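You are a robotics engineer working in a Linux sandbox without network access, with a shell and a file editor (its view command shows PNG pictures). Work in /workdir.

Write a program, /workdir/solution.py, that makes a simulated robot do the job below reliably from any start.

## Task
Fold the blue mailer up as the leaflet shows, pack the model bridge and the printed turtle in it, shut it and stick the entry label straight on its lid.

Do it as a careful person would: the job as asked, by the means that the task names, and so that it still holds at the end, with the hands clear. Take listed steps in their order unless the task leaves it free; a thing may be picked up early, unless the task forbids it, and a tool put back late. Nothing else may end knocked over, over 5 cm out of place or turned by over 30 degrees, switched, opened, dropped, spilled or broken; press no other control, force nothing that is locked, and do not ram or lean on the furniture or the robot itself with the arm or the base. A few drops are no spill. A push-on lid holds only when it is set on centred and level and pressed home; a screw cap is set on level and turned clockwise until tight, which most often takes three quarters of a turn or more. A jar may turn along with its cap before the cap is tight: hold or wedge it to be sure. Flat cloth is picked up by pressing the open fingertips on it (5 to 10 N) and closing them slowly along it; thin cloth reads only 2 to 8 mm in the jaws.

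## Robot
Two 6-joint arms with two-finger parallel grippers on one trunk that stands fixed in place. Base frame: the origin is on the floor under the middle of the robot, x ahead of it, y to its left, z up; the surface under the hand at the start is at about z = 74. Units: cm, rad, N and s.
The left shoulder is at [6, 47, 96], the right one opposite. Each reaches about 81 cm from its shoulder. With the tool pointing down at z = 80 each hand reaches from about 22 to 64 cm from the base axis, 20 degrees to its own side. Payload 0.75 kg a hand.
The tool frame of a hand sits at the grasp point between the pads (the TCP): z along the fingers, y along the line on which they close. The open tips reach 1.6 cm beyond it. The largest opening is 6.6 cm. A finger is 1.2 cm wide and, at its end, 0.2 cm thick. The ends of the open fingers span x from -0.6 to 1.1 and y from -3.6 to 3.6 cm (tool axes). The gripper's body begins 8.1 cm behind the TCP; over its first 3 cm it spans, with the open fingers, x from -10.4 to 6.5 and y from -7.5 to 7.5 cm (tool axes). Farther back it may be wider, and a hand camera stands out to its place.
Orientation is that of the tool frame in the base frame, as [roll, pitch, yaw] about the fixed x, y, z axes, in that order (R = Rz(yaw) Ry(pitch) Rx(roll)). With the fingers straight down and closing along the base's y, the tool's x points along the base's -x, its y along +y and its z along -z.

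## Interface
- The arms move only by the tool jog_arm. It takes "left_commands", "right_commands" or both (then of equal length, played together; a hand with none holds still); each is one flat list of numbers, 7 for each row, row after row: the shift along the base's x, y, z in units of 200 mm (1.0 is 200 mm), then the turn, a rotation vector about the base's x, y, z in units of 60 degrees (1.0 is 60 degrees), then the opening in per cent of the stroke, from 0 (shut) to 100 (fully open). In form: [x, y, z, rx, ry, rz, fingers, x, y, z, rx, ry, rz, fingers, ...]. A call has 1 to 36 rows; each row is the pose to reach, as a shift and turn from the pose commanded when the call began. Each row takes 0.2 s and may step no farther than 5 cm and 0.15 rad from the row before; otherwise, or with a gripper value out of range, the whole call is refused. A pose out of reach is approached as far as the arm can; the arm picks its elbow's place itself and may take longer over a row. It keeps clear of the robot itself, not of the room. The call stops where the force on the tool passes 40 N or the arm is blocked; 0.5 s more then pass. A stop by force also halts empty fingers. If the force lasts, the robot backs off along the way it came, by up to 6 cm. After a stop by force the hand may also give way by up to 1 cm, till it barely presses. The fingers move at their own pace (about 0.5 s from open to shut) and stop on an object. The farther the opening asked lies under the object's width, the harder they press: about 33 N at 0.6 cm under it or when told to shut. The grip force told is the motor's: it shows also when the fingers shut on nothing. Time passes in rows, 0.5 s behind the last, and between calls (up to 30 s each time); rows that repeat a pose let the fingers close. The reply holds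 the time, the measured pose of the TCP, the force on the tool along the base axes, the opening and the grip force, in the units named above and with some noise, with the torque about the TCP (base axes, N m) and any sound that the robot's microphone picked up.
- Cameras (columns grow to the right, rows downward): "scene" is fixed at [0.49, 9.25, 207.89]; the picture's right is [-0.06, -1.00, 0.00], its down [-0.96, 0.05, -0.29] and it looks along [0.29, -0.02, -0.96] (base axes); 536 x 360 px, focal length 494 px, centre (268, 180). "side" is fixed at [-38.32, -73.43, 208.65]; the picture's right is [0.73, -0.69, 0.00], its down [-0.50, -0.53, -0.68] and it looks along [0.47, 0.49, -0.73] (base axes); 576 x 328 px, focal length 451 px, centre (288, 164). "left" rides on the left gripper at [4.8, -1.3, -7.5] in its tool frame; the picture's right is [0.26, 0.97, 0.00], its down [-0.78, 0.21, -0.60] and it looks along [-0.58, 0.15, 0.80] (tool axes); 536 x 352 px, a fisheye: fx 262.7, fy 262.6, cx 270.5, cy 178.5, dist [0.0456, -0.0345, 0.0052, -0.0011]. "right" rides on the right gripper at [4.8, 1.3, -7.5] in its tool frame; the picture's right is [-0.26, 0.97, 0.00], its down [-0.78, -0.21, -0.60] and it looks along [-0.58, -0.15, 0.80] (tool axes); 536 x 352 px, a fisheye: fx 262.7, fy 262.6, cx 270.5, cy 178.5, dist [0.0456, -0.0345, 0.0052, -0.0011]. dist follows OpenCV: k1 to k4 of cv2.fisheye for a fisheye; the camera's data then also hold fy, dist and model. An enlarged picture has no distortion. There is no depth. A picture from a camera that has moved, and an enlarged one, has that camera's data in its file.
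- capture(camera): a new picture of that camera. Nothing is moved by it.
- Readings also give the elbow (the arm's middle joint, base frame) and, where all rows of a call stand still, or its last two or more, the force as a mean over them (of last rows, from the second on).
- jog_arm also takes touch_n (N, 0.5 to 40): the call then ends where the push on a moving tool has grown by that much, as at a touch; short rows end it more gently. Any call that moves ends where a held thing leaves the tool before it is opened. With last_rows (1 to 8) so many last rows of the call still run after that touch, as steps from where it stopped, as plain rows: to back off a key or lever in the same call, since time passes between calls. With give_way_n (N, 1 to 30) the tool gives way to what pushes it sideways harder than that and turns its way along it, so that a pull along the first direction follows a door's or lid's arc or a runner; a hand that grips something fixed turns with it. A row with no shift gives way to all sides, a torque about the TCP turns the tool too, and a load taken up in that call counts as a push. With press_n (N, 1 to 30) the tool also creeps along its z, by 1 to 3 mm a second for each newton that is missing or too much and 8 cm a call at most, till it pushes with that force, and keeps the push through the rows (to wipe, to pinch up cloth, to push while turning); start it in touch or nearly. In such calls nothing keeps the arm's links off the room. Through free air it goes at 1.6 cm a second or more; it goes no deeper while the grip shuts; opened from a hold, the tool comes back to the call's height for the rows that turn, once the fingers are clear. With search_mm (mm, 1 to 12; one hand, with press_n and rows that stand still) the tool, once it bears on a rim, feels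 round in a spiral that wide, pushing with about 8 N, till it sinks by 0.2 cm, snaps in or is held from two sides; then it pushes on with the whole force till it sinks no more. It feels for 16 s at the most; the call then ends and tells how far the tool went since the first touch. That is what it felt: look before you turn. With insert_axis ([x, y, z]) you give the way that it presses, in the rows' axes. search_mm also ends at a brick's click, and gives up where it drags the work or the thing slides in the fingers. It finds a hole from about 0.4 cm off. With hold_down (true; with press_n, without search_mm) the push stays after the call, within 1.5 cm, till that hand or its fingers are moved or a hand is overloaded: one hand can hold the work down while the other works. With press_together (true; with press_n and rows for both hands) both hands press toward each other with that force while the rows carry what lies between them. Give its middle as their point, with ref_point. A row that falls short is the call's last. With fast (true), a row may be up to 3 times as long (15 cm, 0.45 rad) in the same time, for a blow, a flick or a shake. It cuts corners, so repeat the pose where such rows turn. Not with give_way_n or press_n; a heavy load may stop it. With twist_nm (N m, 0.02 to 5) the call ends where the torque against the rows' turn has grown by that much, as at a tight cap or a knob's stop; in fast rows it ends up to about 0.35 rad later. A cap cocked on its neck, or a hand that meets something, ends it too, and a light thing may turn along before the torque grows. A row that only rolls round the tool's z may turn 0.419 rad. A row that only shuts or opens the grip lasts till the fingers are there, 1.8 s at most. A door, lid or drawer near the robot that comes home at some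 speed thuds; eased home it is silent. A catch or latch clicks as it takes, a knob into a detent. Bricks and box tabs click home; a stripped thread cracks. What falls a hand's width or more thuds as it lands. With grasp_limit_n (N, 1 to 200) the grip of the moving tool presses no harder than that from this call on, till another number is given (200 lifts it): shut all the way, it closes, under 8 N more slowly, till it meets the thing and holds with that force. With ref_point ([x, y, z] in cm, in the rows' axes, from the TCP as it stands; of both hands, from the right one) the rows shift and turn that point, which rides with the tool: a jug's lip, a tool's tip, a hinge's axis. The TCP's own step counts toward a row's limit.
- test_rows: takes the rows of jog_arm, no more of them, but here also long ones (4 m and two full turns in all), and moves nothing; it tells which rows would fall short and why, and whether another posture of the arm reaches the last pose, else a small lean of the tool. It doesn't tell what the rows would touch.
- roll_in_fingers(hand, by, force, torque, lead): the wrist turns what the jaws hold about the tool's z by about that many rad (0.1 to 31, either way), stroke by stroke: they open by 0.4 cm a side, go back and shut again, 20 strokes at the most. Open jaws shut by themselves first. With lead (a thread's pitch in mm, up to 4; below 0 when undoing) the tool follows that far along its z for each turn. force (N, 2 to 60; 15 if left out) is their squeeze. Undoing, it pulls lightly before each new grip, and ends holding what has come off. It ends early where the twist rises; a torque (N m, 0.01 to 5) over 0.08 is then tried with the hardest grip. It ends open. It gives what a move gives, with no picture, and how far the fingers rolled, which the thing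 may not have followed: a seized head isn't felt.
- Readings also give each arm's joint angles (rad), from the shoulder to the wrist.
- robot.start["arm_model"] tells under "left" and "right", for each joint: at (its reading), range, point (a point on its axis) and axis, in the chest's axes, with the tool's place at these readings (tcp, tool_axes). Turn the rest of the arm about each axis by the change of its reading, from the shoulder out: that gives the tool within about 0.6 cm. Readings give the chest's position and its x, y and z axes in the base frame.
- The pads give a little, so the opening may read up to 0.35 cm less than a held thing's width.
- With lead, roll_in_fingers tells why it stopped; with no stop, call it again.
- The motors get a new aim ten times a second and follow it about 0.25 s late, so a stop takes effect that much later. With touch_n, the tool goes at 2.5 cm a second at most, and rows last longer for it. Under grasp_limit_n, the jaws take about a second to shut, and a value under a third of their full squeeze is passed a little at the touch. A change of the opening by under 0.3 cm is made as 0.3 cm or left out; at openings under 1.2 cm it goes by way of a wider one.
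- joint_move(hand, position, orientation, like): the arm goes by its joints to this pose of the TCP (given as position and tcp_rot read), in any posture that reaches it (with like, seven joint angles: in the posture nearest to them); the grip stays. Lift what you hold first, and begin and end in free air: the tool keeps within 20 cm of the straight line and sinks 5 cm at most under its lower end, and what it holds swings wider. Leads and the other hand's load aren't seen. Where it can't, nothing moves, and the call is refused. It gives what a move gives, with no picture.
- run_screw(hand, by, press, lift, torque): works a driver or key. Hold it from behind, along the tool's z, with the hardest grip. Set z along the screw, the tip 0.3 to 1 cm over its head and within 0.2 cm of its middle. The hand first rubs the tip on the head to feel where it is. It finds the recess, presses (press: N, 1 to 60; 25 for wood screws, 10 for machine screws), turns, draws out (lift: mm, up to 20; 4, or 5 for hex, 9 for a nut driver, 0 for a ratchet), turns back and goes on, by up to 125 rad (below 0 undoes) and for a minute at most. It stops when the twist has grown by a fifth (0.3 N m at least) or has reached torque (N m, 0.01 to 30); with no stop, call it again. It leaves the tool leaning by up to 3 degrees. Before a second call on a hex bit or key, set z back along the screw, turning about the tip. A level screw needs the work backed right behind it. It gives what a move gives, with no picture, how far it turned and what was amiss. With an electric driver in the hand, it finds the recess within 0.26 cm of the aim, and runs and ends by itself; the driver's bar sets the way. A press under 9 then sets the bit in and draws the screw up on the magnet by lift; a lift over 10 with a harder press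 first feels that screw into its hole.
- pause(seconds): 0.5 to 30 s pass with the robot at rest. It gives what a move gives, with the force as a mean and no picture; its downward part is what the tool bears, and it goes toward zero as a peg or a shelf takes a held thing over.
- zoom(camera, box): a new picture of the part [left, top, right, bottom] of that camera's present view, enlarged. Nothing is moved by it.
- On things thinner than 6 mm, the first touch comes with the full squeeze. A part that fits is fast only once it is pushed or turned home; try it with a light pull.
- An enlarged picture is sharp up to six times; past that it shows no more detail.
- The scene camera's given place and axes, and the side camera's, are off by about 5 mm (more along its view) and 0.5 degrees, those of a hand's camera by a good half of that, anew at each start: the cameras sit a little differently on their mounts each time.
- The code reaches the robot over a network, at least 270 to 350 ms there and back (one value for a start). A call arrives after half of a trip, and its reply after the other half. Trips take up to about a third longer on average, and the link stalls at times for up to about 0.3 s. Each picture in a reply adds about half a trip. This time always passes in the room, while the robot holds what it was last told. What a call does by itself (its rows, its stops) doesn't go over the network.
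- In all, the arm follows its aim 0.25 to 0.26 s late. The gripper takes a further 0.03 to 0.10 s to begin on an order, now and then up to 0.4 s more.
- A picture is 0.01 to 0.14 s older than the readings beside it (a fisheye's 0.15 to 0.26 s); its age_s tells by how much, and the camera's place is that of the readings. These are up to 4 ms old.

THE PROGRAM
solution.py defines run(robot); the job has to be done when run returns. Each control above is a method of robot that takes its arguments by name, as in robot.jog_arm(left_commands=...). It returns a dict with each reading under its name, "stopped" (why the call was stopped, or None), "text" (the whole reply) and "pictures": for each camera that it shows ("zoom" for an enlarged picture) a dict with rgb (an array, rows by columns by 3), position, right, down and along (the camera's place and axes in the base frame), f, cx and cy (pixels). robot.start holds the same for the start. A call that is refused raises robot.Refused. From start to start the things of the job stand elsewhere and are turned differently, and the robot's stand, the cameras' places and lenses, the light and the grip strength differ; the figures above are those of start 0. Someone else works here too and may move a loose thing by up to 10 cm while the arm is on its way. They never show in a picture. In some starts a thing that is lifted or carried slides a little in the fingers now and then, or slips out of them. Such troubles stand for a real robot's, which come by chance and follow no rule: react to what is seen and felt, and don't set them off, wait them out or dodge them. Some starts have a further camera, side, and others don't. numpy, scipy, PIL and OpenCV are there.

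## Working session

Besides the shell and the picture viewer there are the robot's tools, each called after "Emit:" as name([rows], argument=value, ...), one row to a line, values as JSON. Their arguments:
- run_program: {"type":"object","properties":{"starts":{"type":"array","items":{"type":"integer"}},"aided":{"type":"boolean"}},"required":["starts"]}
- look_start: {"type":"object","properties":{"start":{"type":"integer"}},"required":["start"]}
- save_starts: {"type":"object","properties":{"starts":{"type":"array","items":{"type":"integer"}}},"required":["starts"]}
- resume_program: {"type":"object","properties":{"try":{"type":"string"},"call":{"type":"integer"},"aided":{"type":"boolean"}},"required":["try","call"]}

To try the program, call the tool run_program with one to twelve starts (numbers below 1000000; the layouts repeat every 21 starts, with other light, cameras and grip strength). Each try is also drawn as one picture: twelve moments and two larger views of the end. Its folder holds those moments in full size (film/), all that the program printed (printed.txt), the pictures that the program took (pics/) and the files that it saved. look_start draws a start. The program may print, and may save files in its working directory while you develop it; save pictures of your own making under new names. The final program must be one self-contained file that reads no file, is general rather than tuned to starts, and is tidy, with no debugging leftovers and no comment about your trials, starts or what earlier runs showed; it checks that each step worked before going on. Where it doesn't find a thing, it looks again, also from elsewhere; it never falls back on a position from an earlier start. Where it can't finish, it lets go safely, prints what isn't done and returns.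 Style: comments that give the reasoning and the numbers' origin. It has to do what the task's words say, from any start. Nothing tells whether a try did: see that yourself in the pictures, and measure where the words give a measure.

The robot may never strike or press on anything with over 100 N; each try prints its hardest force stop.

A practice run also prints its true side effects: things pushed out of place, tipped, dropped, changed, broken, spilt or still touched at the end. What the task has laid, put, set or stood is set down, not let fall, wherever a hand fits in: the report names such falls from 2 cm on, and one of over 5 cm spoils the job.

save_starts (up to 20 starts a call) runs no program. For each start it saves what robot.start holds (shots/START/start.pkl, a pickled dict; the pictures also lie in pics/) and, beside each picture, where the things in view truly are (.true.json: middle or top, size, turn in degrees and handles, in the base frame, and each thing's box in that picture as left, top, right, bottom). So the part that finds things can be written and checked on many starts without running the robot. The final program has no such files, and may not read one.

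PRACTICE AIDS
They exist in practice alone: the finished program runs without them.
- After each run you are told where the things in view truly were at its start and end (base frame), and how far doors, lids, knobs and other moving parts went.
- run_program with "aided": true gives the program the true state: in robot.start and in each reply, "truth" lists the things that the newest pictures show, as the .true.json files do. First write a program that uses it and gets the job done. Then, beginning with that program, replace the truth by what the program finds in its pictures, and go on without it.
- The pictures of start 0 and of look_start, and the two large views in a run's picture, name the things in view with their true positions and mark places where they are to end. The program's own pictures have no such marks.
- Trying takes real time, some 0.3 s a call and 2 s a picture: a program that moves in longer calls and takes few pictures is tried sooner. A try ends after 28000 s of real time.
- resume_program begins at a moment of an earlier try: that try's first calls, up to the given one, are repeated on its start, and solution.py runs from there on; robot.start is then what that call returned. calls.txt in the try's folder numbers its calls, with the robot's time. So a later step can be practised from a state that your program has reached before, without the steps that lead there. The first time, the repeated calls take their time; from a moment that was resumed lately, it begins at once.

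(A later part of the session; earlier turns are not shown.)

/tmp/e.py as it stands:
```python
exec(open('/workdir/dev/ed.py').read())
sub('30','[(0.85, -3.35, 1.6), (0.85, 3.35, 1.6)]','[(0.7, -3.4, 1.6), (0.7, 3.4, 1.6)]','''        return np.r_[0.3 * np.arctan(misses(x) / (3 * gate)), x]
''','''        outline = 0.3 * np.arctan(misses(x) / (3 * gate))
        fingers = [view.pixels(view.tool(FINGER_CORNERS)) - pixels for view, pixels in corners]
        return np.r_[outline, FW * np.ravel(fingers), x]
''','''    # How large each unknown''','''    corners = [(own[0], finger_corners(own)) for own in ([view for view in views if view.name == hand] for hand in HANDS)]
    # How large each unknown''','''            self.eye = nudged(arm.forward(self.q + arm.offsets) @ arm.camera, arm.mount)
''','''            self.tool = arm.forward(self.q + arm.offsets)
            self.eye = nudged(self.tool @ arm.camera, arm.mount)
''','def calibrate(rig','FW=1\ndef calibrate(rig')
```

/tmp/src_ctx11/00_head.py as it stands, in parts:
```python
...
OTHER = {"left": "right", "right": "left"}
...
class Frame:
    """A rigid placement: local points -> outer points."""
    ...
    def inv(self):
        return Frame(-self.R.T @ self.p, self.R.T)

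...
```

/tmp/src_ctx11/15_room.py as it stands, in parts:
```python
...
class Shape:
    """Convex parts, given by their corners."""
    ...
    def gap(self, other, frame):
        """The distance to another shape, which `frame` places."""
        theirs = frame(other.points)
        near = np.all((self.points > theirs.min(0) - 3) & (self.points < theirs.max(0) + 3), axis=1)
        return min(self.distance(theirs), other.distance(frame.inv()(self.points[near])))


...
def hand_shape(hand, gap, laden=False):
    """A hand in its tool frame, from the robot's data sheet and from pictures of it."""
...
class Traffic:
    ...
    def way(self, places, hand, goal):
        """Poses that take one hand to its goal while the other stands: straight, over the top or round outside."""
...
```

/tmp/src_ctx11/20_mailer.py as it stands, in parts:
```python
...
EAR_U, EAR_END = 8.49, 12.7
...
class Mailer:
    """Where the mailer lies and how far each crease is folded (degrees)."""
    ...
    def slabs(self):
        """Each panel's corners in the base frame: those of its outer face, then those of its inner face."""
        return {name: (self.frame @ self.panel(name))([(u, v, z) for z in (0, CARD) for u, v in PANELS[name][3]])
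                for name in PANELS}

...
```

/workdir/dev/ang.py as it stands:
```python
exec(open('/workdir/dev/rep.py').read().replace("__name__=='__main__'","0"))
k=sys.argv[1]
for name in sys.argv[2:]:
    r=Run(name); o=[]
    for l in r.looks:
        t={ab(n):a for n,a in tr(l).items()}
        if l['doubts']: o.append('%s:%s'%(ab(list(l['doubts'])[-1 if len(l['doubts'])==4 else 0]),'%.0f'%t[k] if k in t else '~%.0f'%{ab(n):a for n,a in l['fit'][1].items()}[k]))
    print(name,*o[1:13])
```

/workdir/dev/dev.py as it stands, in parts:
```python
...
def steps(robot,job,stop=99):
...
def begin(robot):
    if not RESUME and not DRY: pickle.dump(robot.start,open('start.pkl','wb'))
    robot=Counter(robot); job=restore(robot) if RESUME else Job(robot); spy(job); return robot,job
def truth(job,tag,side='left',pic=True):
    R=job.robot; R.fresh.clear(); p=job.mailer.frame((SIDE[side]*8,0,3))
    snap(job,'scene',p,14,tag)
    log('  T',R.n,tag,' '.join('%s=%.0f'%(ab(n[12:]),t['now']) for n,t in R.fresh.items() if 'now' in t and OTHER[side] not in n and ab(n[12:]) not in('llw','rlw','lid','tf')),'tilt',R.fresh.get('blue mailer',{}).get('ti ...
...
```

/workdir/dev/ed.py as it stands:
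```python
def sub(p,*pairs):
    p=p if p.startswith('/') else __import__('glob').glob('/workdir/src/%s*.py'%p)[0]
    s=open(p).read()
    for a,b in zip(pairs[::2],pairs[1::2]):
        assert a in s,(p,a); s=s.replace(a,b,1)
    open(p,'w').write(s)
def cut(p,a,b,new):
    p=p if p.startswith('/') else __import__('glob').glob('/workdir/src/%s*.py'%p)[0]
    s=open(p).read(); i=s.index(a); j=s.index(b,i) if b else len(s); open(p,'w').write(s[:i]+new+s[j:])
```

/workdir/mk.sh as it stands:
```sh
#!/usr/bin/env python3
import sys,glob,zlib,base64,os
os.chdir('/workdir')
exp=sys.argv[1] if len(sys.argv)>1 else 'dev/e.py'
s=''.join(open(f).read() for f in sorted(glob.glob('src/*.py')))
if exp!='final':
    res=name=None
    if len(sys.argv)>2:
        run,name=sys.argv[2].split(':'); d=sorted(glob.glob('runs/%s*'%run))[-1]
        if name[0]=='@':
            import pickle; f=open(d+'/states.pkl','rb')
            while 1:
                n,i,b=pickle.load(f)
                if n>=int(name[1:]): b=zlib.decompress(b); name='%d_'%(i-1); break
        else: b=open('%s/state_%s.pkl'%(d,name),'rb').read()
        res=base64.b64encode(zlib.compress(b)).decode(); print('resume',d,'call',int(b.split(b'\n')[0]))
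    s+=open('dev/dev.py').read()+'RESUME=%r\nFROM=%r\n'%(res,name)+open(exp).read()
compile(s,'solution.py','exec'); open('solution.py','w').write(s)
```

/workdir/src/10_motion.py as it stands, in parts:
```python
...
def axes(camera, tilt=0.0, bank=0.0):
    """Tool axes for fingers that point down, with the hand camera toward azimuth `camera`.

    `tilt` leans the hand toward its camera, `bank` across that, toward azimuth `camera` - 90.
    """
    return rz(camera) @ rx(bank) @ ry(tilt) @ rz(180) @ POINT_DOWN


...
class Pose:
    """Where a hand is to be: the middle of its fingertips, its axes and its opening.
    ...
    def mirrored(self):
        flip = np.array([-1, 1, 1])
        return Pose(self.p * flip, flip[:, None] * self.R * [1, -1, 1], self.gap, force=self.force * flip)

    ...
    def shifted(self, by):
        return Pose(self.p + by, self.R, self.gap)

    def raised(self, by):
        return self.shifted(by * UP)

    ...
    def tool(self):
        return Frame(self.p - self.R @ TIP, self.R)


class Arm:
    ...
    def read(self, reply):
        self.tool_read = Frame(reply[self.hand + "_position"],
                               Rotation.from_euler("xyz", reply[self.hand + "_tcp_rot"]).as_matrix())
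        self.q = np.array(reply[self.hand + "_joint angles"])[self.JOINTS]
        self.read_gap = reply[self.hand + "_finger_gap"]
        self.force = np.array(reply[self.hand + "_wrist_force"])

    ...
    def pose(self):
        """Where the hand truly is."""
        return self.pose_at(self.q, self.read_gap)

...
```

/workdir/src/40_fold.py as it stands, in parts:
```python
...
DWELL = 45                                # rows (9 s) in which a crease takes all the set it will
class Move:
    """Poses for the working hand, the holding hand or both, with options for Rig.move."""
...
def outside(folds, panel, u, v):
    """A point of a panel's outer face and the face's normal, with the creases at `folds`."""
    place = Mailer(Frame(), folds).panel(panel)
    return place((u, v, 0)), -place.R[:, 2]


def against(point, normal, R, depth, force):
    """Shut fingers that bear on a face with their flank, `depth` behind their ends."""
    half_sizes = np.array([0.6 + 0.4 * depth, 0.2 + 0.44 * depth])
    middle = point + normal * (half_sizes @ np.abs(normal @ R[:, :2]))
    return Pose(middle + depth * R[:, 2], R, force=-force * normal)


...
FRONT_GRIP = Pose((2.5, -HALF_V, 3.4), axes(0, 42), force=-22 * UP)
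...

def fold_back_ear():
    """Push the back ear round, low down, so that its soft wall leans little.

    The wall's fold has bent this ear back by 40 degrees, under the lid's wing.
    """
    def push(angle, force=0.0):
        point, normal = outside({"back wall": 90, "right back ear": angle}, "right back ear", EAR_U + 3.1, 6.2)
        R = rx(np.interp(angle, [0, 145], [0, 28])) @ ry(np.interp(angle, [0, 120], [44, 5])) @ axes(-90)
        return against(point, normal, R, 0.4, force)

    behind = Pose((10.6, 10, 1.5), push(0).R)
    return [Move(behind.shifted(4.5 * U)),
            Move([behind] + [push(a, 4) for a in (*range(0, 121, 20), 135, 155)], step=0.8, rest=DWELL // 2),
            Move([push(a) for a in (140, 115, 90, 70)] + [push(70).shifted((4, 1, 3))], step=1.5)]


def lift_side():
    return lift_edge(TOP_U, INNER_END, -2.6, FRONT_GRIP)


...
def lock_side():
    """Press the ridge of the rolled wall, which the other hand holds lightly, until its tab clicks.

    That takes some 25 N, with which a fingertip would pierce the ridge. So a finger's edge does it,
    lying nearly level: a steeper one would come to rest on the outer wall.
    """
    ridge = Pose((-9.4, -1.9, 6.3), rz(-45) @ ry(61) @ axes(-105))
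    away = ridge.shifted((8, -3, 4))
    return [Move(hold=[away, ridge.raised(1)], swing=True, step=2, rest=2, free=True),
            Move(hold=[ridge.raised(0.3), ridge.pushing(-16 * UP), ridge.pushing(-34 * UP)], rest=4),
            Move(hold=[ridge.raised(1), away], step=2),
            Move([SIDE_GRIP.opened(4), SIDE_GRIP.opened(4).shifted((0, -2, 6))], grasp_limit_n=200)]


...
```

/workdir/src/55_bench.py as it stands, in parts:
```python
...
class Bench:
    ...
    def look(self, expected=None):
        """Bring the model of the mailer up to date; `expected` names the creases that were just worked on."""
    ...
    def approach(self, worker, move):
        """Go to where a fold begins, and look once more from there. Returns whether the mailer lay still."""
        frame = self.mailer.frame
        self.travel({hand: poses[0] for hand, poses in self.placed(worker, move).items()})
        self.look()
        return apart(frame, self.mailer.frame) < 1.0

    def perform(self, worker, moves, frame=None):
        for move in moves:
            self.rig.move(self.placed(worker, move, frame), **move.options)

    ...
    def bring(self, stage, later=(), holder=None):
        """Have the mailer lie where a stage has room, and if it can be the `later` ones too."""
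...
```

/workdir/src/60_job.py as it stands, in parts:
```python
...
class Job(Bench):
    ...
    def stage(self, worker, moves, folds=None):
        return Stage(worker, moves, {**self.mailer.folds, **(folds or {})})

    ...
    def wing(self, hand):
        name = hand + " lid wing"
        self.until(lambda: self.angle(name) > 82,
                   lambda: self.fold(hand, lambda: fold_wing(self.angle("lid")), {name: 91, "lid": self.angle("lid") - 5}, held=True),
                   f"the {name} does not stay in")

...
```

```bash
cd /workdir && cat src/10_motion.py | sed -n 1,330p
```

```text
# ---------------------------------------------------------------- the arms

OPEN = 6.6
TIP = np.array([0.25, 0.0, 1.6])          # middle of the fingers' ends, tool frame
POINT_DOWN = np.diag([-1.0, 1.0, -1.0])


def axes(camera, tilt=0.0, bank=0.0):
    """Tool axes for fingers that point down, with the hand camera toward azimuth `camera`.

    `tilt` leans the hand toward its camera, `bank` across that, toward azimuth `camera` - 90.
    """
    return rz(camera) @ rx(bank) @ ry(tilt) @ rz(180) @ POINT_DOWN


def camera_frame(picture):
    right, down, along = (picture[axis] for axis in ("right", "down", "along"))
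    return Frame(picture["position"], Rotation.from_matrix(np.column_stack([right, down, along])).as_matrix())


class Pose:
    """Where a hand is to be: the middle of its fingertips, its axes and its opening.

    With `finger`, `point` is the end of the finger that lies toward that direction.
    `force` is what the fingertips are to exert there.
    """

    def __init__(self, point, R, gap=0.0, finger=(0, 0, 0), force=(0, 0, 0)):
        self.p = np.asarray(point, float) - np.sign(R[:, 1] @ finger) * gap / 2 * R[:, 1]
        self.R = R
        self.gap = gap
        self.force = np.asarray(force, float)

    def mirrored(self):
        flip = np.array([-1, 1, 1])
        return Pose(self.p * flip, flip[:, None] * self.R * [1, -1, 1], self.gap, force=self.force * flip)

    def of(self, hand):
        """Poses are written for the right hand."""
        return self if hand == "right" else self.mirrored()

    def placed(self, frame):
        return Pose(frame(self.p), frame.R @ self.R, self.gap, force=frame.R @ self.force)

    def pushing(self, force):
        return Pose(self.p, self.R, self.gap, force=force)

    def shifted(self, by):
        return Pose(self.p + by, self.R, self.gap)

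    def raised(self, by):
        return self.shifted(by * UP)

    def backed(self, by):
        return self.shifted(-by * self.R[:, 2])

    def opened(self, gap):
        return Pose(self.p, self.R, gap)

    @property
    def tool(self):
        return Frame(self.p - self.R @ TIP, self.R)


class Arm:
    """Kinematics of one arm, with what makes it differ from its readings and commands."""

    JOINTS = [0, 1, 3, 4, 5, 6]                       # the third of the seven readings is a dummy
    TOOL = np.array([[0, 0, 1.0], [0, 1, 0], [-1, 0, 0]])   # tool axes in the last link's

    def __init__(self, hand, start):
        model = start["arm_model"][hand]
        points = np.array(model["point"]) + start["chest position"]
        self.hand = hand
        self.shoulder = points[1]
        self.upper = np.linalg.norm(points[3] - points[1])
        self.fore = np.linalg.norm(points[5] - points[3])
        self.reach = np.linalg.norm(np.array(model["tcp"]) + start["chest position"] - points[5])
        bend = np.arccos(unit(points[3] - points[1]) @ unit(points[5] - points[3]))
        self.crook = model["at"][3] - bend             # the elbow sits ahead of the upper arm's line
        turn = np.sign(model["axis"][0][2])           # the left arm's three rolls count the other way
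        self.sense = np.array([turn, 1, 1, turn, 1, turn])
        self.range = np.array(model["range"])[self.JOINTS]
        self.offsets = np.zeros(6)                    # true minus read joint angles
        self.mount = np.zeros(6)                      # the hand camera's shift (cm) and turn (rad)
        self.read(start)
        self.camera = self.tool_read.inv() @ camera_frame(start["pictures"][hand])
        self.gap = self.read_gap
        self.laden = False
        self.goal = self.q.copy()                     # read angles that the last move aimed at
        self.push = np.zeros(3)                       # and the force that it was to exert
        self.drag = np.zeros(6)                       # side of the friction band of each joint
        # The hands start pointing straight down and hang below their command.
        self.command = Frame([*self.tool_read.p[:2], self.tool_read.p[2] + 0.65], POINT_DOWN)
        self.doubt = 0.7                              # the share of a miss that is put down to that guess

    def read(self, reply):
        self.tool_read = Frame(reply[self.hand + "_position"],
                               Rotation.from_euler("xyz", reply[self.hand + "_tcp_rot"]).as_matrix())
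        self.q = np.array(reply[self.hand + "_joint angles"])[self.JOINTS]
        self.read_gap = reply[self.hand + "_finger_gap"]
        self.force = np.array(reply[self.hand + "_wrist_force"])

    def links(self, q):
        """Elbow, wrist and tool axes at the joint angles q."""
        a = np.degrees(q * self.sense)
        waist = rz(a[0])
        elbow = self.shoulder + waist @ ry(a[1] + np.degrees(self.crook)) @ (self.upper * UP)
        fore = waist @ ry(a[1] + a[2] - 90)
        return elbow, elbow + self.fore * fore[:, 0], fore @ rx(a[3]) @ ry(a[4]) @ rx(a[5]) @ self.TOOL

    def forward(self, q):
        _, wrist, R = self.links(q)
        return Frame(wrist + self.reach * R[:, 2], R)

    def inverse(self, tool):
        """Joint angles for one tool frame or a stack of them, with the elbow up and the wrist bent down.

        Also gives how much of its length the arm has to spare.
        """
        d = tool.p - self.reach * tool.R[..., 2] - self.shoulder
        far = np.linalg.norm(d, axis=-1)
        lift = np.arccos(np.clip((self.upper ** 2 + far ** 2 - self.fore ** 2) / (2 * self.upper * far), -1, 1))
        bend = np.arccos(np.clip((far ** 2 - self.upper ** 2 - self.fore ** 2) / (2 * self.upper * self.fore), -1, 1))
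        waist, lean = np.arctan2(d[..., 1], d[..., 0]), np.arccos(d[..., 2] / far) - lift
        fore = Rotation.from_euler("ZY", np.stack([waist, lean + bend - np.pi / 2], -1))
        W = fore.inv().as_matrix() @ tool.R @ self.TOOL.T
        q = [waist, lean - self.crook, bend + self.crook, np.arctan2(W[..., 1, 0], -W[..., 2, 0]),
             np.arccos(np.clip(W[..., 0, 0], -1, 1)), np.arctan2(W[..., 0, 1], W[..., 0, 2])]
        return np.stack(q, -1) * self.sense, self.upper + self.fore - far

    def ease(self, tool):
        """Read joint angles for true tool frames, and their margin from the arm's limits (cm, or tenths of a rad)."""
        q, spare = self.inverse(tool)
        q = q - self.offsets
        stops = np.minimum(q - self.range[:, 0], self.range[:, 1] - q).min(-1)
        # A straight wrist is singular: its two rolls would spin.
        return q, np.min([spare - 0.7, 10 * (stops - 0.06), 10 * (q[..., 4] - 0.1)], axis=0)

    def angles_for(self, pose):
        q, margin = self.ease(pose.tool)
        if margin < -0.4:                             # the margins are for planning; a move may use some up
            raise OutOfReach(f"the {self.hand} arm cannot take its hand to {np.round(pose.p)}")
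        return q

    def pose_at(self, q, gap):
        tool = self.forward(q + self.offsets)
        return Pose(tool(TIP), tool.R, gap)

    @property
    def pose(self):
        """Where the hand truly is."""
        return self.pose_at(self.q, self.read_gap)

    @property
    def target(self):
        """Where the hand was last sent."""
        return self.pose_at(self.goal, self.gap)

    def load(self, q):
        """Gravity's moments (N m) on the joints, from rough link masses (kg)."""
        elbow, wrist, R = self.links(q)
        out = rz(np.degrees(q[0] * self.sense[0]))[:, 0]
        e, w, t = (elbow - self.shoulder) @ out, (wrist - elbow) @ out, R[:, 2] @ out
        at_elbow = 0.0981 * (1.64 * w + 10.0 * t)
        return np.array([0, at_elbow + 0.0981 * 2.79 * e, at_elbow, 0, 0, 0])

    def sag(self, q):
        """How far the joints rest beyond their command (fitted: rad per N m)."""
        return self.load(q) * [0, 0.002, 0.0011, 0, 0, 0]

    def band(self, q):
        """How far friction makes each joint trail its command (fitted; it grows with load)."""
        return ([2, 2.5, 4, 3.4, 3.8, 3] + np.abs(self.load(q)) * [0, 1.2, 0.8, 0, 0, 0]) / 1000

    def give(self, q, force):
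        """How far each joint's command has to lead for the fingertips to exert a force.

        The waist is by far the softest joint, so a plain push beyond a surface would
        come out askew. Measured: 3 mm/N across the arm, 0.5 along it and 0.85 downward.
        """
        if not force.any():
            return np.zeros(6)
        here = self.forward(q)(TIP)
        levers = np.array([self.forward(q + d)(TIP) - here for d in 1e-4 * np.eye(6)]) / 1e-2
        return levers @ force * [0.0125, 0.0029, 0.0033, 0.016, 0.003, 0]

    def halt(self, push):
        """Guess the command of an arm that has not got to where it was sent."""
        self.command = self.forward(self.q - self.sag(self.q) + self.give(self.q, push))
        self.goal, self.push, self.doubt = self.q.copy(), push, 0.7

    def between(self, q0, pose, step, swing, least=1):
        """Joint angles, one set a row, that take the fingertips straight to a pose.

        With `swing` the wrist joints go evenly to their new angles, which keeps a large
        turn off the straight wrist and the roll's end stops; else the tool turns evenly.
        """
        first = self.pose_at(q0, pose.gap)
        q1 = self.angles_for(pose)
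        turn = to_rotvec(pose.R @ first.R.T)
        spin = np.abs(q1 - q0).max() / 0.12 if swing else np.abs(q1 - q0).max() / 0.3
        count = int(np.ceil(max(1, least, np.linalg.norm(pose.p - first.p) / step, np.linalg.norm(turn) / 0.09, spin)))
        path = []
        for t in np.arange(1, count + 1) / count:
            point = first.p + t * (pose.p - first.p)
            if swing:
                q = q0 + t * (q1 - q0)
                q[:3] = least_squares(lambda a: self.pose_at(np.r_[a, q[3:]], 0).p - point, q[:3], method="lm").x
            else:
                q = self.angles_for(Pose(point, from_rotvec(t * turn) @ first.R))
            if np.abs(q - (path[-1] if path else q0)).max() > 0.8:
                raise OutOfReach(f"the {self.hand} wrist would flip on the way to {np.round(pose.p)}")
            path.append(q)
        return path

    def plan(self, poses, step, swing):
        """Commands, one a row, that make up for sag and friction on the way through poses."""
        rows = []
        q0, drag, last, before, gap = self.goal, self.drag, self.command, self.push, self.gap
        for pose in poses:
            ramp = int(np.ceil(np.linalg.norm(pose.force - before) / 5))
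            if pose.force.any():
                path = self.between(q0, pose, step, swing, ramp)
                ramp = len(path)
            else:                                     # stop pushing before leaving, or the work is dragged
                path = [q0] * ramp + self.between(q0, pose, step, swing)
            for i, q in enumerate(path, 1):
                push = pose.force if i >= ramp else before + (pose.force - before) * i / ramp
                # A joint that moves by 2 mrad has to be pulled from the far edge of its band.
                drag = np.clip(drag + (q - q0) / 0.001, -1, 1)
                command = self.forward(q - self.sag(q) + drag * self.band(q) + self.give(q, push))
                turn = to_rotvec(command.R @ last.R.T)
                parts = int(max(np.linalg.norm(turn) / 0.145, np.linalg.norm(command.p - last.p) / 4.8)) + 1
                for t in np.arange(1, parts + 1) / parts:
                    rows.append((blend(last, command, t), gap + (pose.gap - gap) * i / len(path), q, drag, push))
                q0, last = q, command
            before, gap = pose.force, pose.gap
        return rows


class Rig:
    """The robot, moved by true poses of its fingertips."""

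    def __init__(self, robot):
        self.robot = robot
        self.arms = {hand: Arm(hand, robot.start) for hand in HANDS}
        self.scene_mount = np.zeros(6)                # the scene camera's shift (cm) and turn (rad)
        self.clicks = 0

    def __getitem__(self, hand):
        return self.arms[hand]

    def take(self, reply):
        for arm in self.arms.values():
            arm.read(reply)
        self.clicks += sum("heard" in line and "click" in line for line in reply["text"].split("\n"))

    def move(self, paths, step=1.0, swing=False, rest=0, free=False, **options):
        """Take each named hand through its poses; `step` is cm a row.

        `free` says that the hands end in free air, where any miss is an error in the
        command that we keep track of, and is learnt from. Returns whether the move ran through.
        """
        plans = {hand: self[hand].plan([poses] if isinstance(poses, Pose) else poses, step, swing)
                 for hand, poses in paths.items()}
        count = max(map(len, plans.values())) + rest
        holding = {hand: arm.target.pushing(0.9 * arm.push) for hand, arm in self.arms.items()
                   if hand not in plans and arm.push.any()}
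        if not self.play({hand: rows + rows[-1:] * (count - len(rows)) for hand, rows in plans.items()}, options):
            if holding:                               # a stop also ends the other hand's push
                self.move(holding)
            return False
        if free:
            for hand in plans:
                arm = self[hand]
                miss = arm.pose.p - arm.target.p
                if np.linalg.norm(miss) > 0.9:        # more than friction explains
                    arm.doubt = 0.7
                arm.command.p += arm.doubt * np.clip(miss, -2, 2)
                arm.doubt = max(0.2, 0.65 * arm.doubt)
        return True

    def play(self, plans, options):
        """Send rows to the robot, 36 at a time."""
        while any(plans.values()):
            orders = {}
            for hand, rows in plans.items():
                start = self[hand].command
                orders[hand + "_commands"] = [float(n) for command, gap, *_ in rows[:36] for n in (
                    *(command.p - start.p) / 20, *to_rotvec(command.R @ start.R.T) / np.radians(60),
                    np.clip(100 * gap / OPEN, 0, 100))]
            reply = self.robot.jog_arm(**orders, **options)
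            for hand, rows in plans.items():
                arm = self[hand]
                arm.command, arm.gap, arm.goal, arm.drag, arm.push = rows[:36][-1]
            self.take(reply)
            if not reply["stopped"] and "out of reach" not in reply["text"]:
                plans = {hand: rows[36:] for hand, rows in plans.items()}
                continue
            for hand, arm in self.arms.items():
                if reply["stopped"]:                  # that resets both commands
                    arm.halt(np.zeros(3))
                elif f"{hand} hand out of reach" in reply["text"]:
                    arm.halt(arm.push)
            # Card that slides from between the jaws is taken for a lost load; then the fold goes on.
            row = re.search(r"stopped in row (\d+).*left the tool", reply["text"])
            if not row or any(arm.laden for arm in self.arms.values()):
                return False
            for hand, rows in plans.items():
                command, *rest = rows[min(int(row[1]), len(rows)) - 1]
                plans[hand] = [(blend(self[hand].command, command, t), *rest) for t in (0.35, 0.7, 1)] + rows[int(row[1]):]
        return True
```

```bash
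cd /workdir && sed -n 1,75p src/15_room.py; sed -n 1,75p src/50_place.py; grep -n "def axes" -A10 src/00_head.py
```

```text
# ---------------------------------------------------------------- keeping clear

def block(x, y, z):
    return np.array(list(itertools.product(x, y, z)), float)


class Shape:
    """Convex parts, given by their corners."""

    def __init__(self, parts):
        self.parts = parts
        hulls = [ConvexHull(part) for part in parts]
        planes = [np.unique(hull.equations.round(4), axis=0) for hull in hulls]
        self.firsts = np.cumsum([0] + [len(p) for p in planes[:-1]])
        self.planes = np.vstack(planes)
        edges = [hull.points[list(pair)] for hull in hulls
                 for pair in {pair for face in hull.simplices for pair in itertools.combinations(sorted(face), 2)}]
        self.points = np.vstack([np.linspace(a, b, int(np.linalg.norm(a - b) / 1.2) + 2) for a, b in edges])

    def distance(self, points):
        """From the nearest of a set of points, or of each of several sets."""
        heights = points @ self.planes[:, :3].T + self.planes[:, 3]
        return np.maximum.reduceat(heights, self.firsts, axis=-1).min(axis=(-2, -1), initial=99.0)

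    def gap(self, other, frame):
        """The distance to another shape, which `frame` places."""
        theirs = frame(other.points)
        near = np.all((self.points > theirs.min(0) - 3) & (self.points < theirs.max(0) + 3), axis=1)
        return min(self.distance(theirs), other.distance(frame.inv()(self.points[near])))


@functools.lru_cache(maxsize=None)
def hand_shape(hand, gap, laden=False):
    """A hand in its tool frame, from the robot's data sheet and from pictures of it."""
    y = 1.0 * SIDE[hand]
    parts = [block((-2.1, 1.7), (-7.5, 7.5), (-10.3, -7.1)),          # the fingers' rail
             block((3, 6.2), (y - 1.5, y + 1.5), (-10.5, -6.9)),      # the hand camera
             block((-11.1, -3), (-1.9, 1.9), (-13.1, -9.2)),          # the bracket opposite
             block((-3.5, 3.5), (-3.5, 3.5), (-23, -10))]             # the wrist
    if laden:                                                         # room for either toy
        parts, gap = parts + [block((-4.3, 4.8), (-2.1, 2.1), (0, 2.1))], 4
    finger = np.r_[block((-0.35, 0.85), (0, 0.2), [1.6]), block((-2.7, 2.7), (0, 2.6), (-4.5, -7.5))]
    return Shape(parts + [(finger + (0, gap / 2, 0)) * (1, side, 1) for side in (1, -1)])


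# The slab on which the arms stand, as test_rows traces it; flat card passes under it.
PLATFORM = block((0, 17.7), (-70, 70), (77, 83.3))
PLATFORM_SHAPE = Shape([PLATFORM])


def clearance(arm, q, gap, room):
    """How far a hand and its forearm are from a shape in the base frame."""
    elbow, wrist, _ = arm.links(q + arm.offsets)
    return min(room.gap(hand_shape(arm.hand, round(gap), arm.laden), arm.forward(q + arm.offsets)),
               room.distance(np.linspace(elbow, wrist, 8)) - 3.5)


def leeway(arm, pose):
    """How far the command for a pose is from the platform: the robot goes by that, not by where the hand is."""
    if pose.p[0] > 42:
        return 9.0
    q = arm.ease(pose.tool)[0]
    command = arm.forward(q - arm.sag(q) + arm.give(q, pose.force))
    return PLATFORM_SHAPE.distance(command(hand_shape(arm.hand, round(pose.gap)).points))


class Traffic:
    """Finds free ways for the hands among the things in the room."""

    def __init__(self, rig, shapes):
        self.rig, self.shapes = rig, shapes

    def between_hands(self, places):
        tools = [self.rig[h].forward(places[h][0] + self.rig[h].offsets) for h in HANDS]
        left, right = (hand_shape(h, round(places[h][1]), self.rig[h].laden) for h in HANDS)

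# ---------------------------------------------------------------- where to work
# No one place suits all folds: the arms' reach, the robot's platform, the feeder and the
# leaflet each rule out some. So the mailer is moved to where the next fold has room.

class Stage:
    """Moves that are made with the mailer in one place, and the room that they and the card need."""

    def __init__(self, worker, moves, folds=None):
        poses = {hand: [pose for move in moves for pose in move.paths(worker).get(hand, [])] for hand in HANDS}
        self.tools = {hand: stacked([blend(a.tool, b.tool, share) for a, b in zip(own, own[1:] + own[-1:]) for share in (0, 0.5)])
                      for hand, own in poses.items() if own}
        bulk = {pose: pose.tool(hand_shape(hand, round(pose.gap)).points) for hand in HANDS for pose in poses[hand]}
        card = [] if folds is None else [Mailer(Frame(), folds).shape.points]
        self.points = lowest(np.vstack([*bulk.values(), *card]), 1.0)
        self.feet = np.vstack([FLOOR, *(pose.p for pose in bulk if pose.p[2] < 1)])
        # A pose's command lies about 1 mm a newton beyond it.
        lows = {pose: np.min(np.maximum((bulk[pose] + 0.1 * pose.force) @ V, (bulk[pose] + 0.1 * pose.force) @ UP - 21)) for pose in bulk}
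        self.nearest = {hand: min(poses[hand], key=lows.get) for hand in self.tools}

    def ease(self, rig, frame):
        return min(rig[hand].ease(frame @ tools)[1].min() for hand, tools in self.tools.items())

    def margins(self, bench, frame):
        """What is to spare with the mailer at `frame`, the cheapest sums first."""
        yield bench.on_table(frame(self.feet)) - 0.5
        yield self.ease(bench.rig, frame)
        yield bench.room.distance(frame(self.points)) - 0.4
        for hand, pose in self.nearest.items():
            yield leeway(bench.rig[hand], pose.placed(frame))


def lowest(points, spacing):
    """The lowest point of each column: nothing overhangs, so the others need no check."""
    points = points[np.argsort(points[:, 2])]
    return points[np.unique(np.round(points[:, :2] / spacing), axis=0, return_index=True)[1]]


def nearest(points, others):
    """How near to the others, seen from above, those of `points` come that are low enough to touch a toy."""
    return np.linalg.norm(points[points[:, 2] < TABLE_Z + 4, None, :2] - others[:, :2], axis=2).min(initial=99)


def margin(bench, stages, frame, least=-np.inf):
    """What all the stages have to spare at `frame`; the sums stop once it is under `least`."""
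    for spare in itertools.accumulate((m for stage in stages for m in stage.margins(bench, frame)), min):
        if spare < least:
            break
    return spare


def best_place(bench, stages, enough=2.2):
    """Where the stages have most room, up to `enough`, preferring places near by and square to the robot."""
    def cost(place):
        return 0.02 * abs(place[2] + 90) + 0.02 * np.linalg.norm(place[:2] - bench.mailer.frame.p[:2])

    score, best = -np.inf, None
    places = block(range(24, 57, 2), range(-21, 34, 3), range(-130, -49, 10))
    for _ in range(3):                                # a coarse grid, then twice a finer one round its best
        for place in sorted(places, key=cost):
            if enough - cost(place) <= score:
                break
            worth = min(margin(bench, stages, on_table(*place), score + cost(place)), enough) - cost(place)
            if worth > score:
                score, best = worth, place
        places = best + block((-2, -1, 0, 1, 2), (-3, -1.5, 0, 1.5, 3), (-5, 0, 5))
    return on_table(*best)


def route(bench, goal, holder=None):
    """Frames, under 1 cm of travel apart, by which the mailer slides to `goal` clear of the room and in its holder's reach.

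    The grid holds places of the flat blank's middle, about which it turns in the least room.
    """
    def place(frame):
```

```bash
cd /workdir && cat dev/ed.py dev/reg.py dev/e.py; cat > /tmp/c1.py <<'E'
import glob
exec(''.join(open(f).read() for f in sorted(glob.glob('/workdir/src/*.py'))))
np.set_printoptions(suppress=True,precision=1,linewidth=200)
def gaps(pose,folds,skip=(),hand='right'):
    M=Mailer(Frame(),folds); H=hand_shape(hand,round(pose.gap))
    o={n:Shape([s]).gap(H,pose.tool) for n,s in M.slabs.items() if n not in skip}
    g=FRONT_GRIP.mirrored(); o['holder']=hand_shape('left',0).gap(H,g.tool.inv()@pose.tool)
    return ' '.join('%s %.1f'%(n,d) for n,d in sorted(o.items(),key=lambda x:x[1])[:4])
if __name__=='__main__':
  for a in (-40,0,20,40,60,80,100,120,135,155):
    point, normal = outside({"back wall": 90, "right back ear": a}, "right back ear", EAR_U + 3.3, 5.9)
    R=axes(np.interp(a,[90,140],[0,-42]),np.interp(a,[0,70],[44,30]))
    print(a,gaps(against(point,normal,R,.4,4),{'back wall':90,'front wall':90,'lid':-54,'right back ear':a,'right front ear':-10}))
E
python3 /tmp/c1.py
```

```text
def sub(p,*pairs):
    p=p if p.startswith('/') else __import__('glob').glob('/workdir/src/%s*.py'%p)[0]
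    s=open(p).read()
    for a,b in zip(pairs[::2],pairs[1::2]):
        assert a in s,(p,a); s=s.replace(a,b,1)
    open(p,'w').write(s)
def cut(p,a,b,new):
    p=p if p.startswith('/') else __import__('glob').glob('/workdir/src/%s*.py'%p)[0]
    s=open(p).read(); i=s.index(a); j=s.index(b,i) if b else len(s); open(p,'w').write(s[:i]+new+s[j:])
import glob,pickle,sys,time
exec(''.join(open(f).read() for f in sorted(glob.glob('/workdir/src/*.py'))))
np.set_printoptions(suppress=True,precision=1,linewidth=200)
LAY=pickle.load(open('/workdir/dev/lay.pkl','rb'))
def W(**k):
    names={''.join(w[0] for w in n.split()):n for n in PANELS}; names['lid']='lid'
    return {names[a]:v for a,v in k.items()}
def bench(k):
    class R: start=pickle.load(open(f'/workdir/shots/{k}/start.pkl','rb'))
    b=Job(R); l=LAY[k]; b.table=ConvexHull(l['table']); b.leaflet=l['leaflet']; b.search=lambda *a:on_table(*l['label'])@Frame((0,0,7.5)); b.look_at_label(None); b.mailer=Mailer(on_table(36,3,-90)); return b
BW=W(bw=88,lid=-52,lbe=-45,rbe=-45,fw=15); WL={**BW,**W(fw=88)}; BOX=W(bw=90,fw=90,lbe=90,rbe=90,lfe=90,rfe=90,row=90,rwt=90,riw=90,low=90,lwt=90,liw=90,lid=-55)
def stages():
    g=grip_front_wall(); S={'wing':('left',lift_wing(),{}),'back':('left',raise_back_wall(),{}),'wingR':('right',lift_wing(),{}),'backR':('right',raise_back_wall(),{})}
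    for h in HANDS:
        c=h[0].upper(); S['front'+c]=(h,raise_front_wall(),BW)
        for n,f in(('be',fold_back_ear),('fe',fold_front_ear),('lift',lift_side),('raise',raise_side)): S[n+c]=(h,g+f(),WL)
        S['roll'+c]=(h,g+roll_side()+lock_side()+press_ridge(),WL); S['w'+c]=(h,g+fold_wing(-55),BOX)
    S['tuck']=('right',g+crease_tuck(-57),BOX); S['shut']=('right',hold_rim()+shut_lid(-55),BOX)
    return S
def why(b,worker,moves,F,top=6):
    out={}
    for i,m in enumerate(moves):
        for h,ps in m.paths(worker).items():
            for j,p in enumerate(ps):
                T=p.placed(F).tool; a=b.rig[h]; q,sp=a.inverse(T); st=np.minimum(q-a.range[:,0],a.range[:,1]-q); pts=T(hand_shape(h,round(p.gap)).points)
                c={'reach':sp-.7,'j%d'%st.argmin():10*(st.min()-.06),'sing':10*(q[4]-.1)}
                c['cmd']=leeway(a,p.placed(F))
                for n,part in zip(('plat','leaf','feed','label'),b.room.parts): c[n]=SH(part).distance(pts)-.4
                for n,v in c.items():
                    k=('W' if h==worker else 'H')+n
                    if v<out.get(k,(9,))[0]: out[k]=(v,i,j)
    return ' '.join('%s%.1f@%d.%d'%(k,*v) for k,v in sorted(out.items(),key=lambda kv:kv[1])[:top] if v[0]<2.2)
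_S={}
def SH(p):
    k=p.tobytes()
    if k not in _S: _S[k]=Shape([p])
    return _S[k]
def fs(F): return '(%.0f %.0f %.0f)'%(*F.p[:2],F.yaw)
def report(name,spec,ks,verbose=True):
    st=Stage(*spec); o=[]
    for k in ks:
        b=B(k); F=best_place(b,[st]); m=margin(b,[st],F); o.append(m)
        if verbose and m<2: print('  ',name,k,fs(F),'%.1f'%m,why(b,*spec[:2],F),flush=True)
    if not verbose: print(name,np.minimum(o,2.2),flush=True)
B=functools.lru_cache(None)(bench)
if __name__=='__main__':
    ks=[int(a) for a in sys.argv[1:] if a.isdigit()] or range(21); ns=[a for a in sys.argv[1:] if not a.isdigit()]
    for n,spec in stages().items():
        if not ns or n in ns: report(n,spec,ks)
def variant(fn,*pairs):
    import inspect
    s=''.join(open(f).read() for f in sorted(glob.glob('/workdir/src/4*.py'))); i=s.index('def %s('%fn); s=s[i:s.index('\n\n\n',i)]
    for a,b in zip(pairs[::2],pairs[1::2]):
        assert a in s,a; s=s.replace(a,b)
    G=dict(globals()); exec(s,G); return G[fn]
def selfgap(moves,worker='right'):
    last={}; out=(9,); low=(9,)
    for i,m in enumerate(moves):
        P=m.paths(worker); n=max(map(len,P.values()))
        for j in range(n):
            for h,ps in P.items(): last[h]=ps[min(j*len(ps)//n,len(ps)-1)]
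            if len(last)==2:
                l,r=(last[h] for h in HANDS); out=min(out,(hand_shape('left',round(l.gap)).gap(hand_shape('right',round(r.gap)),l.tool.inv()@r.tool),i,j))
            for h,p in last.items(): low=min(low,(min(p.tool(q)[:,2].min() for q in hand_shape(h,round(p.gap)).parts[:4]),i,j))
    return 'hh%.1f@%d.%d tab%.1f@%d.%d'%(*(out+(0,0))[:3],*(low+(0,0))[:3])
def run(robot):
    steps(*begin(robot))
-40 right back ear -0.2 right lid wing 0.3 right outer wall 1.6 right wall top 2.0
0 right back ear -0.5 right outer wall 0.4 right lid wing 1.2 right wall top 1.4
20 right back ear -0.5 right outer wall 0.4 right lid wing 1.1 right wall top 1.6
40 right back ear -0.1 right outer wall 0.4 right lid wing 1.1 right wall top 1.7
60 right back ear -0.0 right outer wall 0.5 right lid wing 0.7 floor 1.4
80 right back ear -0.0 right lid wing 0.2 right outer wall 0.5 floor 0.9
100 right back ear -0.1 floor 0.5 right outer wall 0.5 right lid wing 0.5
120 right back ear -0.0 floor 0.5 right outer wall 0.9 right lid wing 1.1
135 right back ear -0.0 floor 0.5 right front ear 0.8 front wall 1.0
155 right back ear 0.0 right front ear 0.4 floor 0.5 back wall 0.7
```

```bash
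cd /workdir && cp -r src /tmp/src_ctx12 && python3 - <<'E'
exec(open('dev/ed.py').read())
cut('40','def fold_back_ear():','def lift_side','''def fold_back_ear():
    """Push the back ear round. Its wall's fold has bent it back by 40 degrees, under the lid's wing.

    The wall must not be pushed back, or the ear's corner will be in the side wall's way. So the
    hand leans by more than the 24 degrees of the fingers' flanks, and only their ends touch, low down.
    """
    def push(angle, force=0.0):
        point, normal = outside({"back wall": 90, "right back ear": angle}, "right back ear", EAR_U + 3.3, 5.9)
        return against(point, normal, axes(np.interp(angle, [90, 140], [0, -42]), np.interp(angle, [0, 100], [44, 31])), 0.4, force)

    behind = Pose((10.6, 10, 1.2), push(0).R)
    return [Move(behind.shifted(4.5 * U)),
            Move([behind] + [push(a, 4) for a in (*range(0, 121, 20), 135, 155)], step=0.8, rest=DWELL // 2),
            Move([push(a) for a in (140, 115, 90, 70)] + [push(70).shifted((4, 1, 3))], step=1.5)]


''')
sub('40','''            Move(hold=[ridge.raised(1), away], step=2),
''','''            Move(hold=ridge.raised(1), rest=2),
            Move(hold=away, step=2),
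''')
E
cat > dev/x.py <<'E'
def run(robot):
    robot,job=begin(robot); rig=job.rig; h='left'
    T=lambda t: truth(job,t,h)
    M=fold_back_ear()
    job.bring(job.stage(h,M),[job.stage(h, skill()) for skill in (fold_front_ear, lift_side, raise_side, roll_side, lock_side)],OTHER[h]); job.approach(h,M[0]); T('a')
    for i,p in enumerate(M[1].work):
        job.perform(h,[Move(p,step=.8)]); T('p%d'%i)
    for i,p in enumerate(M[2].work):
        job.perform(h,[Move(p,step=1.5)]); T('r%d'%i)
    job.look({'left back ear':88})
    steps(robot,job,6)
E
./mk.sh dev/x.py 088_start2:2
```

```text
resume runs/088_start2 call 147
```

Emit:
resume_program(try="088_start2", call=147, aided=true)

```text
start 2: the program ran to its end; ended at 743 s after 188 calls; force stops 0; side effects: none; picture: runs/090_start2/film.png
truly, at the start (base frame, cm): blue mailer middle [39.9, -11.1, 74.1], turned -96.0 degrees; model bridge middle [57.7, 14.9, 74.9], turned -53.0 degrees; blue mailer inside top [40.3, -11.1, 74.3], turned -96.0 degrees; printed turtle middle [26.2, 13.3, 74.8], turned -51.0 degrees; entry label middle [46.4, -38.0, 81.5], turned -69.0 degrees; blue mailer right outer wall middle [38.6, -22.7, 74.1], turned to -0.0 degrees (shut 90.0, open 0.0); blue mailer right front ear middle [31.5, -20.7, 74.1], turned to -0.0 degrees (shut 90.0, open 0.0); blue mailer right wall top middle [38.3, -25.9, 74.1], turned to -0.0 degrees (shut 90.0, open 0.0); blue mailer right inner wall middle [37.9, -29.0, 74.1], turned to -0.0 degrees (shut 90.0, open 0.0); blue mailer left front ear middle [33.8, 0.2, 74.1], turned to -0.0 degrees (shut 90.0, open 0.0); blue mailer right back ear middle [46.1, -22.3, 74.1], turned to 0.0 degrees (shut 90.0, open 0.0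); blue mailer front wall middle [32.5, -10.3, 74.1], turned to 0.0 degrees (shut 90.0, open 0.0); blue mailer back wall middle [47.4, -11.9, 74.1], turned to -0.0 degrees (shut 90.0, open 0.0); blue mailer left wall top middle [41.6, 3.7, 74.1], turned to -0.0 degrees (shut 90.0, open 0.0); blue mailer left inner wall middle [41.9, 6.8, 74.1], turned to -0.0 degrees (shut 90.0, open 0.0); blue mailer left outer wall middle [41.2, 0.5, 74.1], turned to -0.0 degrees (shut 90.0, open 0.0)
truly, at the end (base frame, cm): blue mailer middle [40.8, 4.6, 74.1], turned -90.0 degrees; model bridge middle [38.2, 51.7, 74.9], turned 178.0 degrees; blue mailer inside top [41.2, 4.6, 74.3], turned -90.0 degrees; printed turtle middle [46.8, 45.8, 74.8], turned 1.0 degrees; entry label middle [46.4, -38.0, 81.5], turned -69.0 degrees; blue mailer left wall top middle [40.9, 13.1, 79.9], turned to 87.9 degrees (shut 90.0, open 0.0); blue mailer left inner wall middle [40.9, 12.7, 77.1], turned to 91.3 degrees (shut 90.0, open 0.0); blue mailer left outer wall middle [40.9, 13.5, 77.0], turned to 89.5 degrees (shut 90.0, open 0.0); blue mailer left front ear middle [38.2, 13.1, 76.8], turned to 89.4 degrees (shut 90.0, open 0.0); blue mailer front wall middle [36.2, 4.6, 77.0], turned to 90.7 degrees (shut 90.0, open 0.0); blue mailer left back ear middle [43.5, 13.1, 76.9], turned to 89.4 degrees (shut 90.0, open 0.0); blue mailer left lid wing middle [48.8, 14.2, 83.0], turned to 20.7 degrees (shut 90.0, open 0.0); blue mailer right wall top middle [40.8, -3.9, 79.8], turned to 93.4 degrees (shut 90.0, open 0.0); blue mailer lid middle [49.3, 4.6, 82.4], turned to -54.2 degrees (shut 90.0, open 0.0); blue mailer back wall middle [45.5, 4.6, 77.0], turned to 89.2 degrees (shut 90.0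, open 0.0); blue mailer right front ear middle [38.2, -3.9, 76.8], turned to 89.4 degrees (shut 90.0, open 0.0)
truly, parts that move: blue mailer right outer wall turns from 90 (shut) to 0 (open) degrees: -0 at the start, -0 to 90.5 on the way, 89.5 at the end; blue mailer right front ear turns from 90 (shut) to 0 (open) degrees: -0 at the start, -27.8 to 156.9 on the way, 89.4 at the end; blue mailer right wall top turns from 90 (shut) to 0 (open) degrees: -0 at the start, -0.1 to 93.5 on the way, 93.4 at the end; blue mailer right inner wall turns from 90 (shut) to 0 (open) degrees: -0 at the start, -0 to 110.1 on the way, 85.8 at the end; blue mailer left front ear turns from 90 (shut) to 0 (open) degrees: -0 at the start, -27.8 to 156.1 on the way, 89.4 at the end; blue mailer right back ear turns from 90 (shut) to 0 (open) degrees: 0 at the start, -76.6 to 155.3 on the way, 89.4 at the end; blue mailer front wall turns from 90 (shut) to 0 (open) degrees: 0 at the start, 0 to 148.4 on the way, 90.7 at the end; blue mailer back wall turns from 90 (shut) to 0 (open) degrees: -0 at the start, -0 to 160.9 on the way, 89.2 at the end
```

```bash
cd /workdir && cat runs/090_start2/log.txt | cut -c1-150; python3 dev/ang.py bw 090_start2
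```

```text
  l 160 (42.0 -1.3 -87) a0.95 e(-0.4 0.1 1)
  T 161 a fw=90 lbe=-45 bw=89 lwt=0 liw=0 low=-0 tilt 0
  T 163 p0 fw=90 lbe=-45 bw=89 low=-0 lwt=0 liw=0 tilt 0
  T 165 p1 lbe=18 fw=90 low=0 lwt=0 liw=0 lfe=-12 bw=94 tilt 0
  T 167 p2 lbe=33 fw=90 low=0 lwt=0 liw=0 lfe=-12 bw=94 tilt 0
  T 169 p3 lbe=38 low=0 fw=91 lwt=0 liw=0 lfe=-12 bw=95 tilt 1
  T 171 p4 lbe=42 low=0 fw=92 lwt=0 liw=0 lfe=-12 bw=94 tilt 2
  T 173 p5 lbe=88 low=0 fw=90 lwt=0 lfe=-12 liw=0 bw=92 tilt 0
  T 175 p6 lbe=103 fw=90 low=0 lfe=-12 lwt=0 bw=91 liw=0 tilt 0
  T 177 p7 lbe=122 fw=90 low=0 lfe=-12 lwt=0 bw=86 liw=0 tilt 0
  T 179 p8 lbe=137 fw=90 low=0 lfe=-12 bw=83 lwt=0 liw=0 tilt 0
  T 181 p9 lbe=160 fw=90 low=0 bw=80 lfe=-12 lwt=0 liw=0 tilt 0
  T 183 r0 lbe=138 fw=90 low=0 bw=80 lfe=-12 lwt=0 liw=0 tilt 0
  T 185 r1 lbe=112 fw=90 low=0 lfe=-12 lwt=0 bw=80 liw=0 tilt 0
  T 187 r2 lbe=87 low=0 fw=90 lwt=0 lfe=-12 liw=0 bw=80 tilt 0
  T 189 r3 lbe=85 low=0 fw=90 lwt=0 lfe=-12 liw=0 bw=80 tilt 0
  T 191 r4 fw=90 lwt=0 lbe=85 liw=0 low=0 lfe=-12 bw=80 tilt 0
  L 194 (41.9 -1.4 -87) a0.98 e(-0.3 -0.0 1) lbe=87/85
  L 204 (41.9 -1.6 -87) a0.99 e(-0.1 -0.0 1) lfe=85/86
== 3: call 204, 448 s sim, 30 real
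  slide 219 (40.0 4.5 -90) got (40.1 4.7 -90)
  L 230 (40.1 4.6 -90) a0.99 e(-0.0 -0.1 1) rbe=90/91
  L 240 (40.1 4.6 -90) a0.99 e(-0.0 -0.1 1) rfe=87/87
== 4: call 240, 524 s sim, 142 real
  L 252 (40.1 4.7 -90) a0.99 e(-0.1 -0.2 1) riw=17/11
  L 263 (40.1 4.6 -90) a0.99 e(-0.1 -0.1 1) row=44/45
  !! 276 heard: click
  L 282 (40.5 4.6 -90) a0.99 e(-0.1 -0.1 0) bw=88/88 row=90/90 rwt=109/83* riw=78/97*
== 5: call 282, 621 s sim, 285 real
  L 305 (40.2 4.7 -90) a0.98 e(-0.1 -0.0 0) liw=20/23
  L 316 (40.3 4.7 -90) a0.98 e(-0.1 0.0 0) low=40
  !! 329 heard: click
  L 335 (40.8 4.6 -89) a0.99 e(-0.1 0.0 1) bw=90/89 low=92/90 lwt=107/88* liw=88/91
== 6: call 335, 741 s sim, 450 real
090_start2 lfe:80 rbe:82 rfe:82 riw:81 row:81 bw:88 liw:89 low:89 bw:89
```

```bash
cd /workdir && cat > dev/x.py <<'E'
def run(robot):
    robot,job=begin(robot); rig=job.rig; h='right'
    T=lambda t: truth(job,t,h)
    R=axes(0,50)
    def push(a,f=0):
        p,n=outside({'back wall':a},'back wall',7.4,7.0)
        return against(p,n,R,1.2,f)
    first=Move(push(90).shifted((5,2,1)))
    job.approach(h,first); T('a')
    job.perform(h,[Move([push(90).shifted((0,2,0)),push(88,2)],step=.8)]); T('p88')
    job.perform(h,[Move(push(90).shifted((0,1.5,0)))]); T('r')
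    job.perform(h,[Move(push(94,4))]); T('p94')
    job.perform(h,[Move(push(90).shifted((0,1.5,0)))]); T('r')
    job.perform(h,[Move(push(96,8),rest=45)]); T('p96')
    job.perform(h,[Move(push(90).shifted((0,1.5,0)))]); T('r')
    robot.pause(seconds=30); T('later')
E
./mk.sh dev/x.py 090_start2:4
```

```text
resume runs/090_start2 call 240
```

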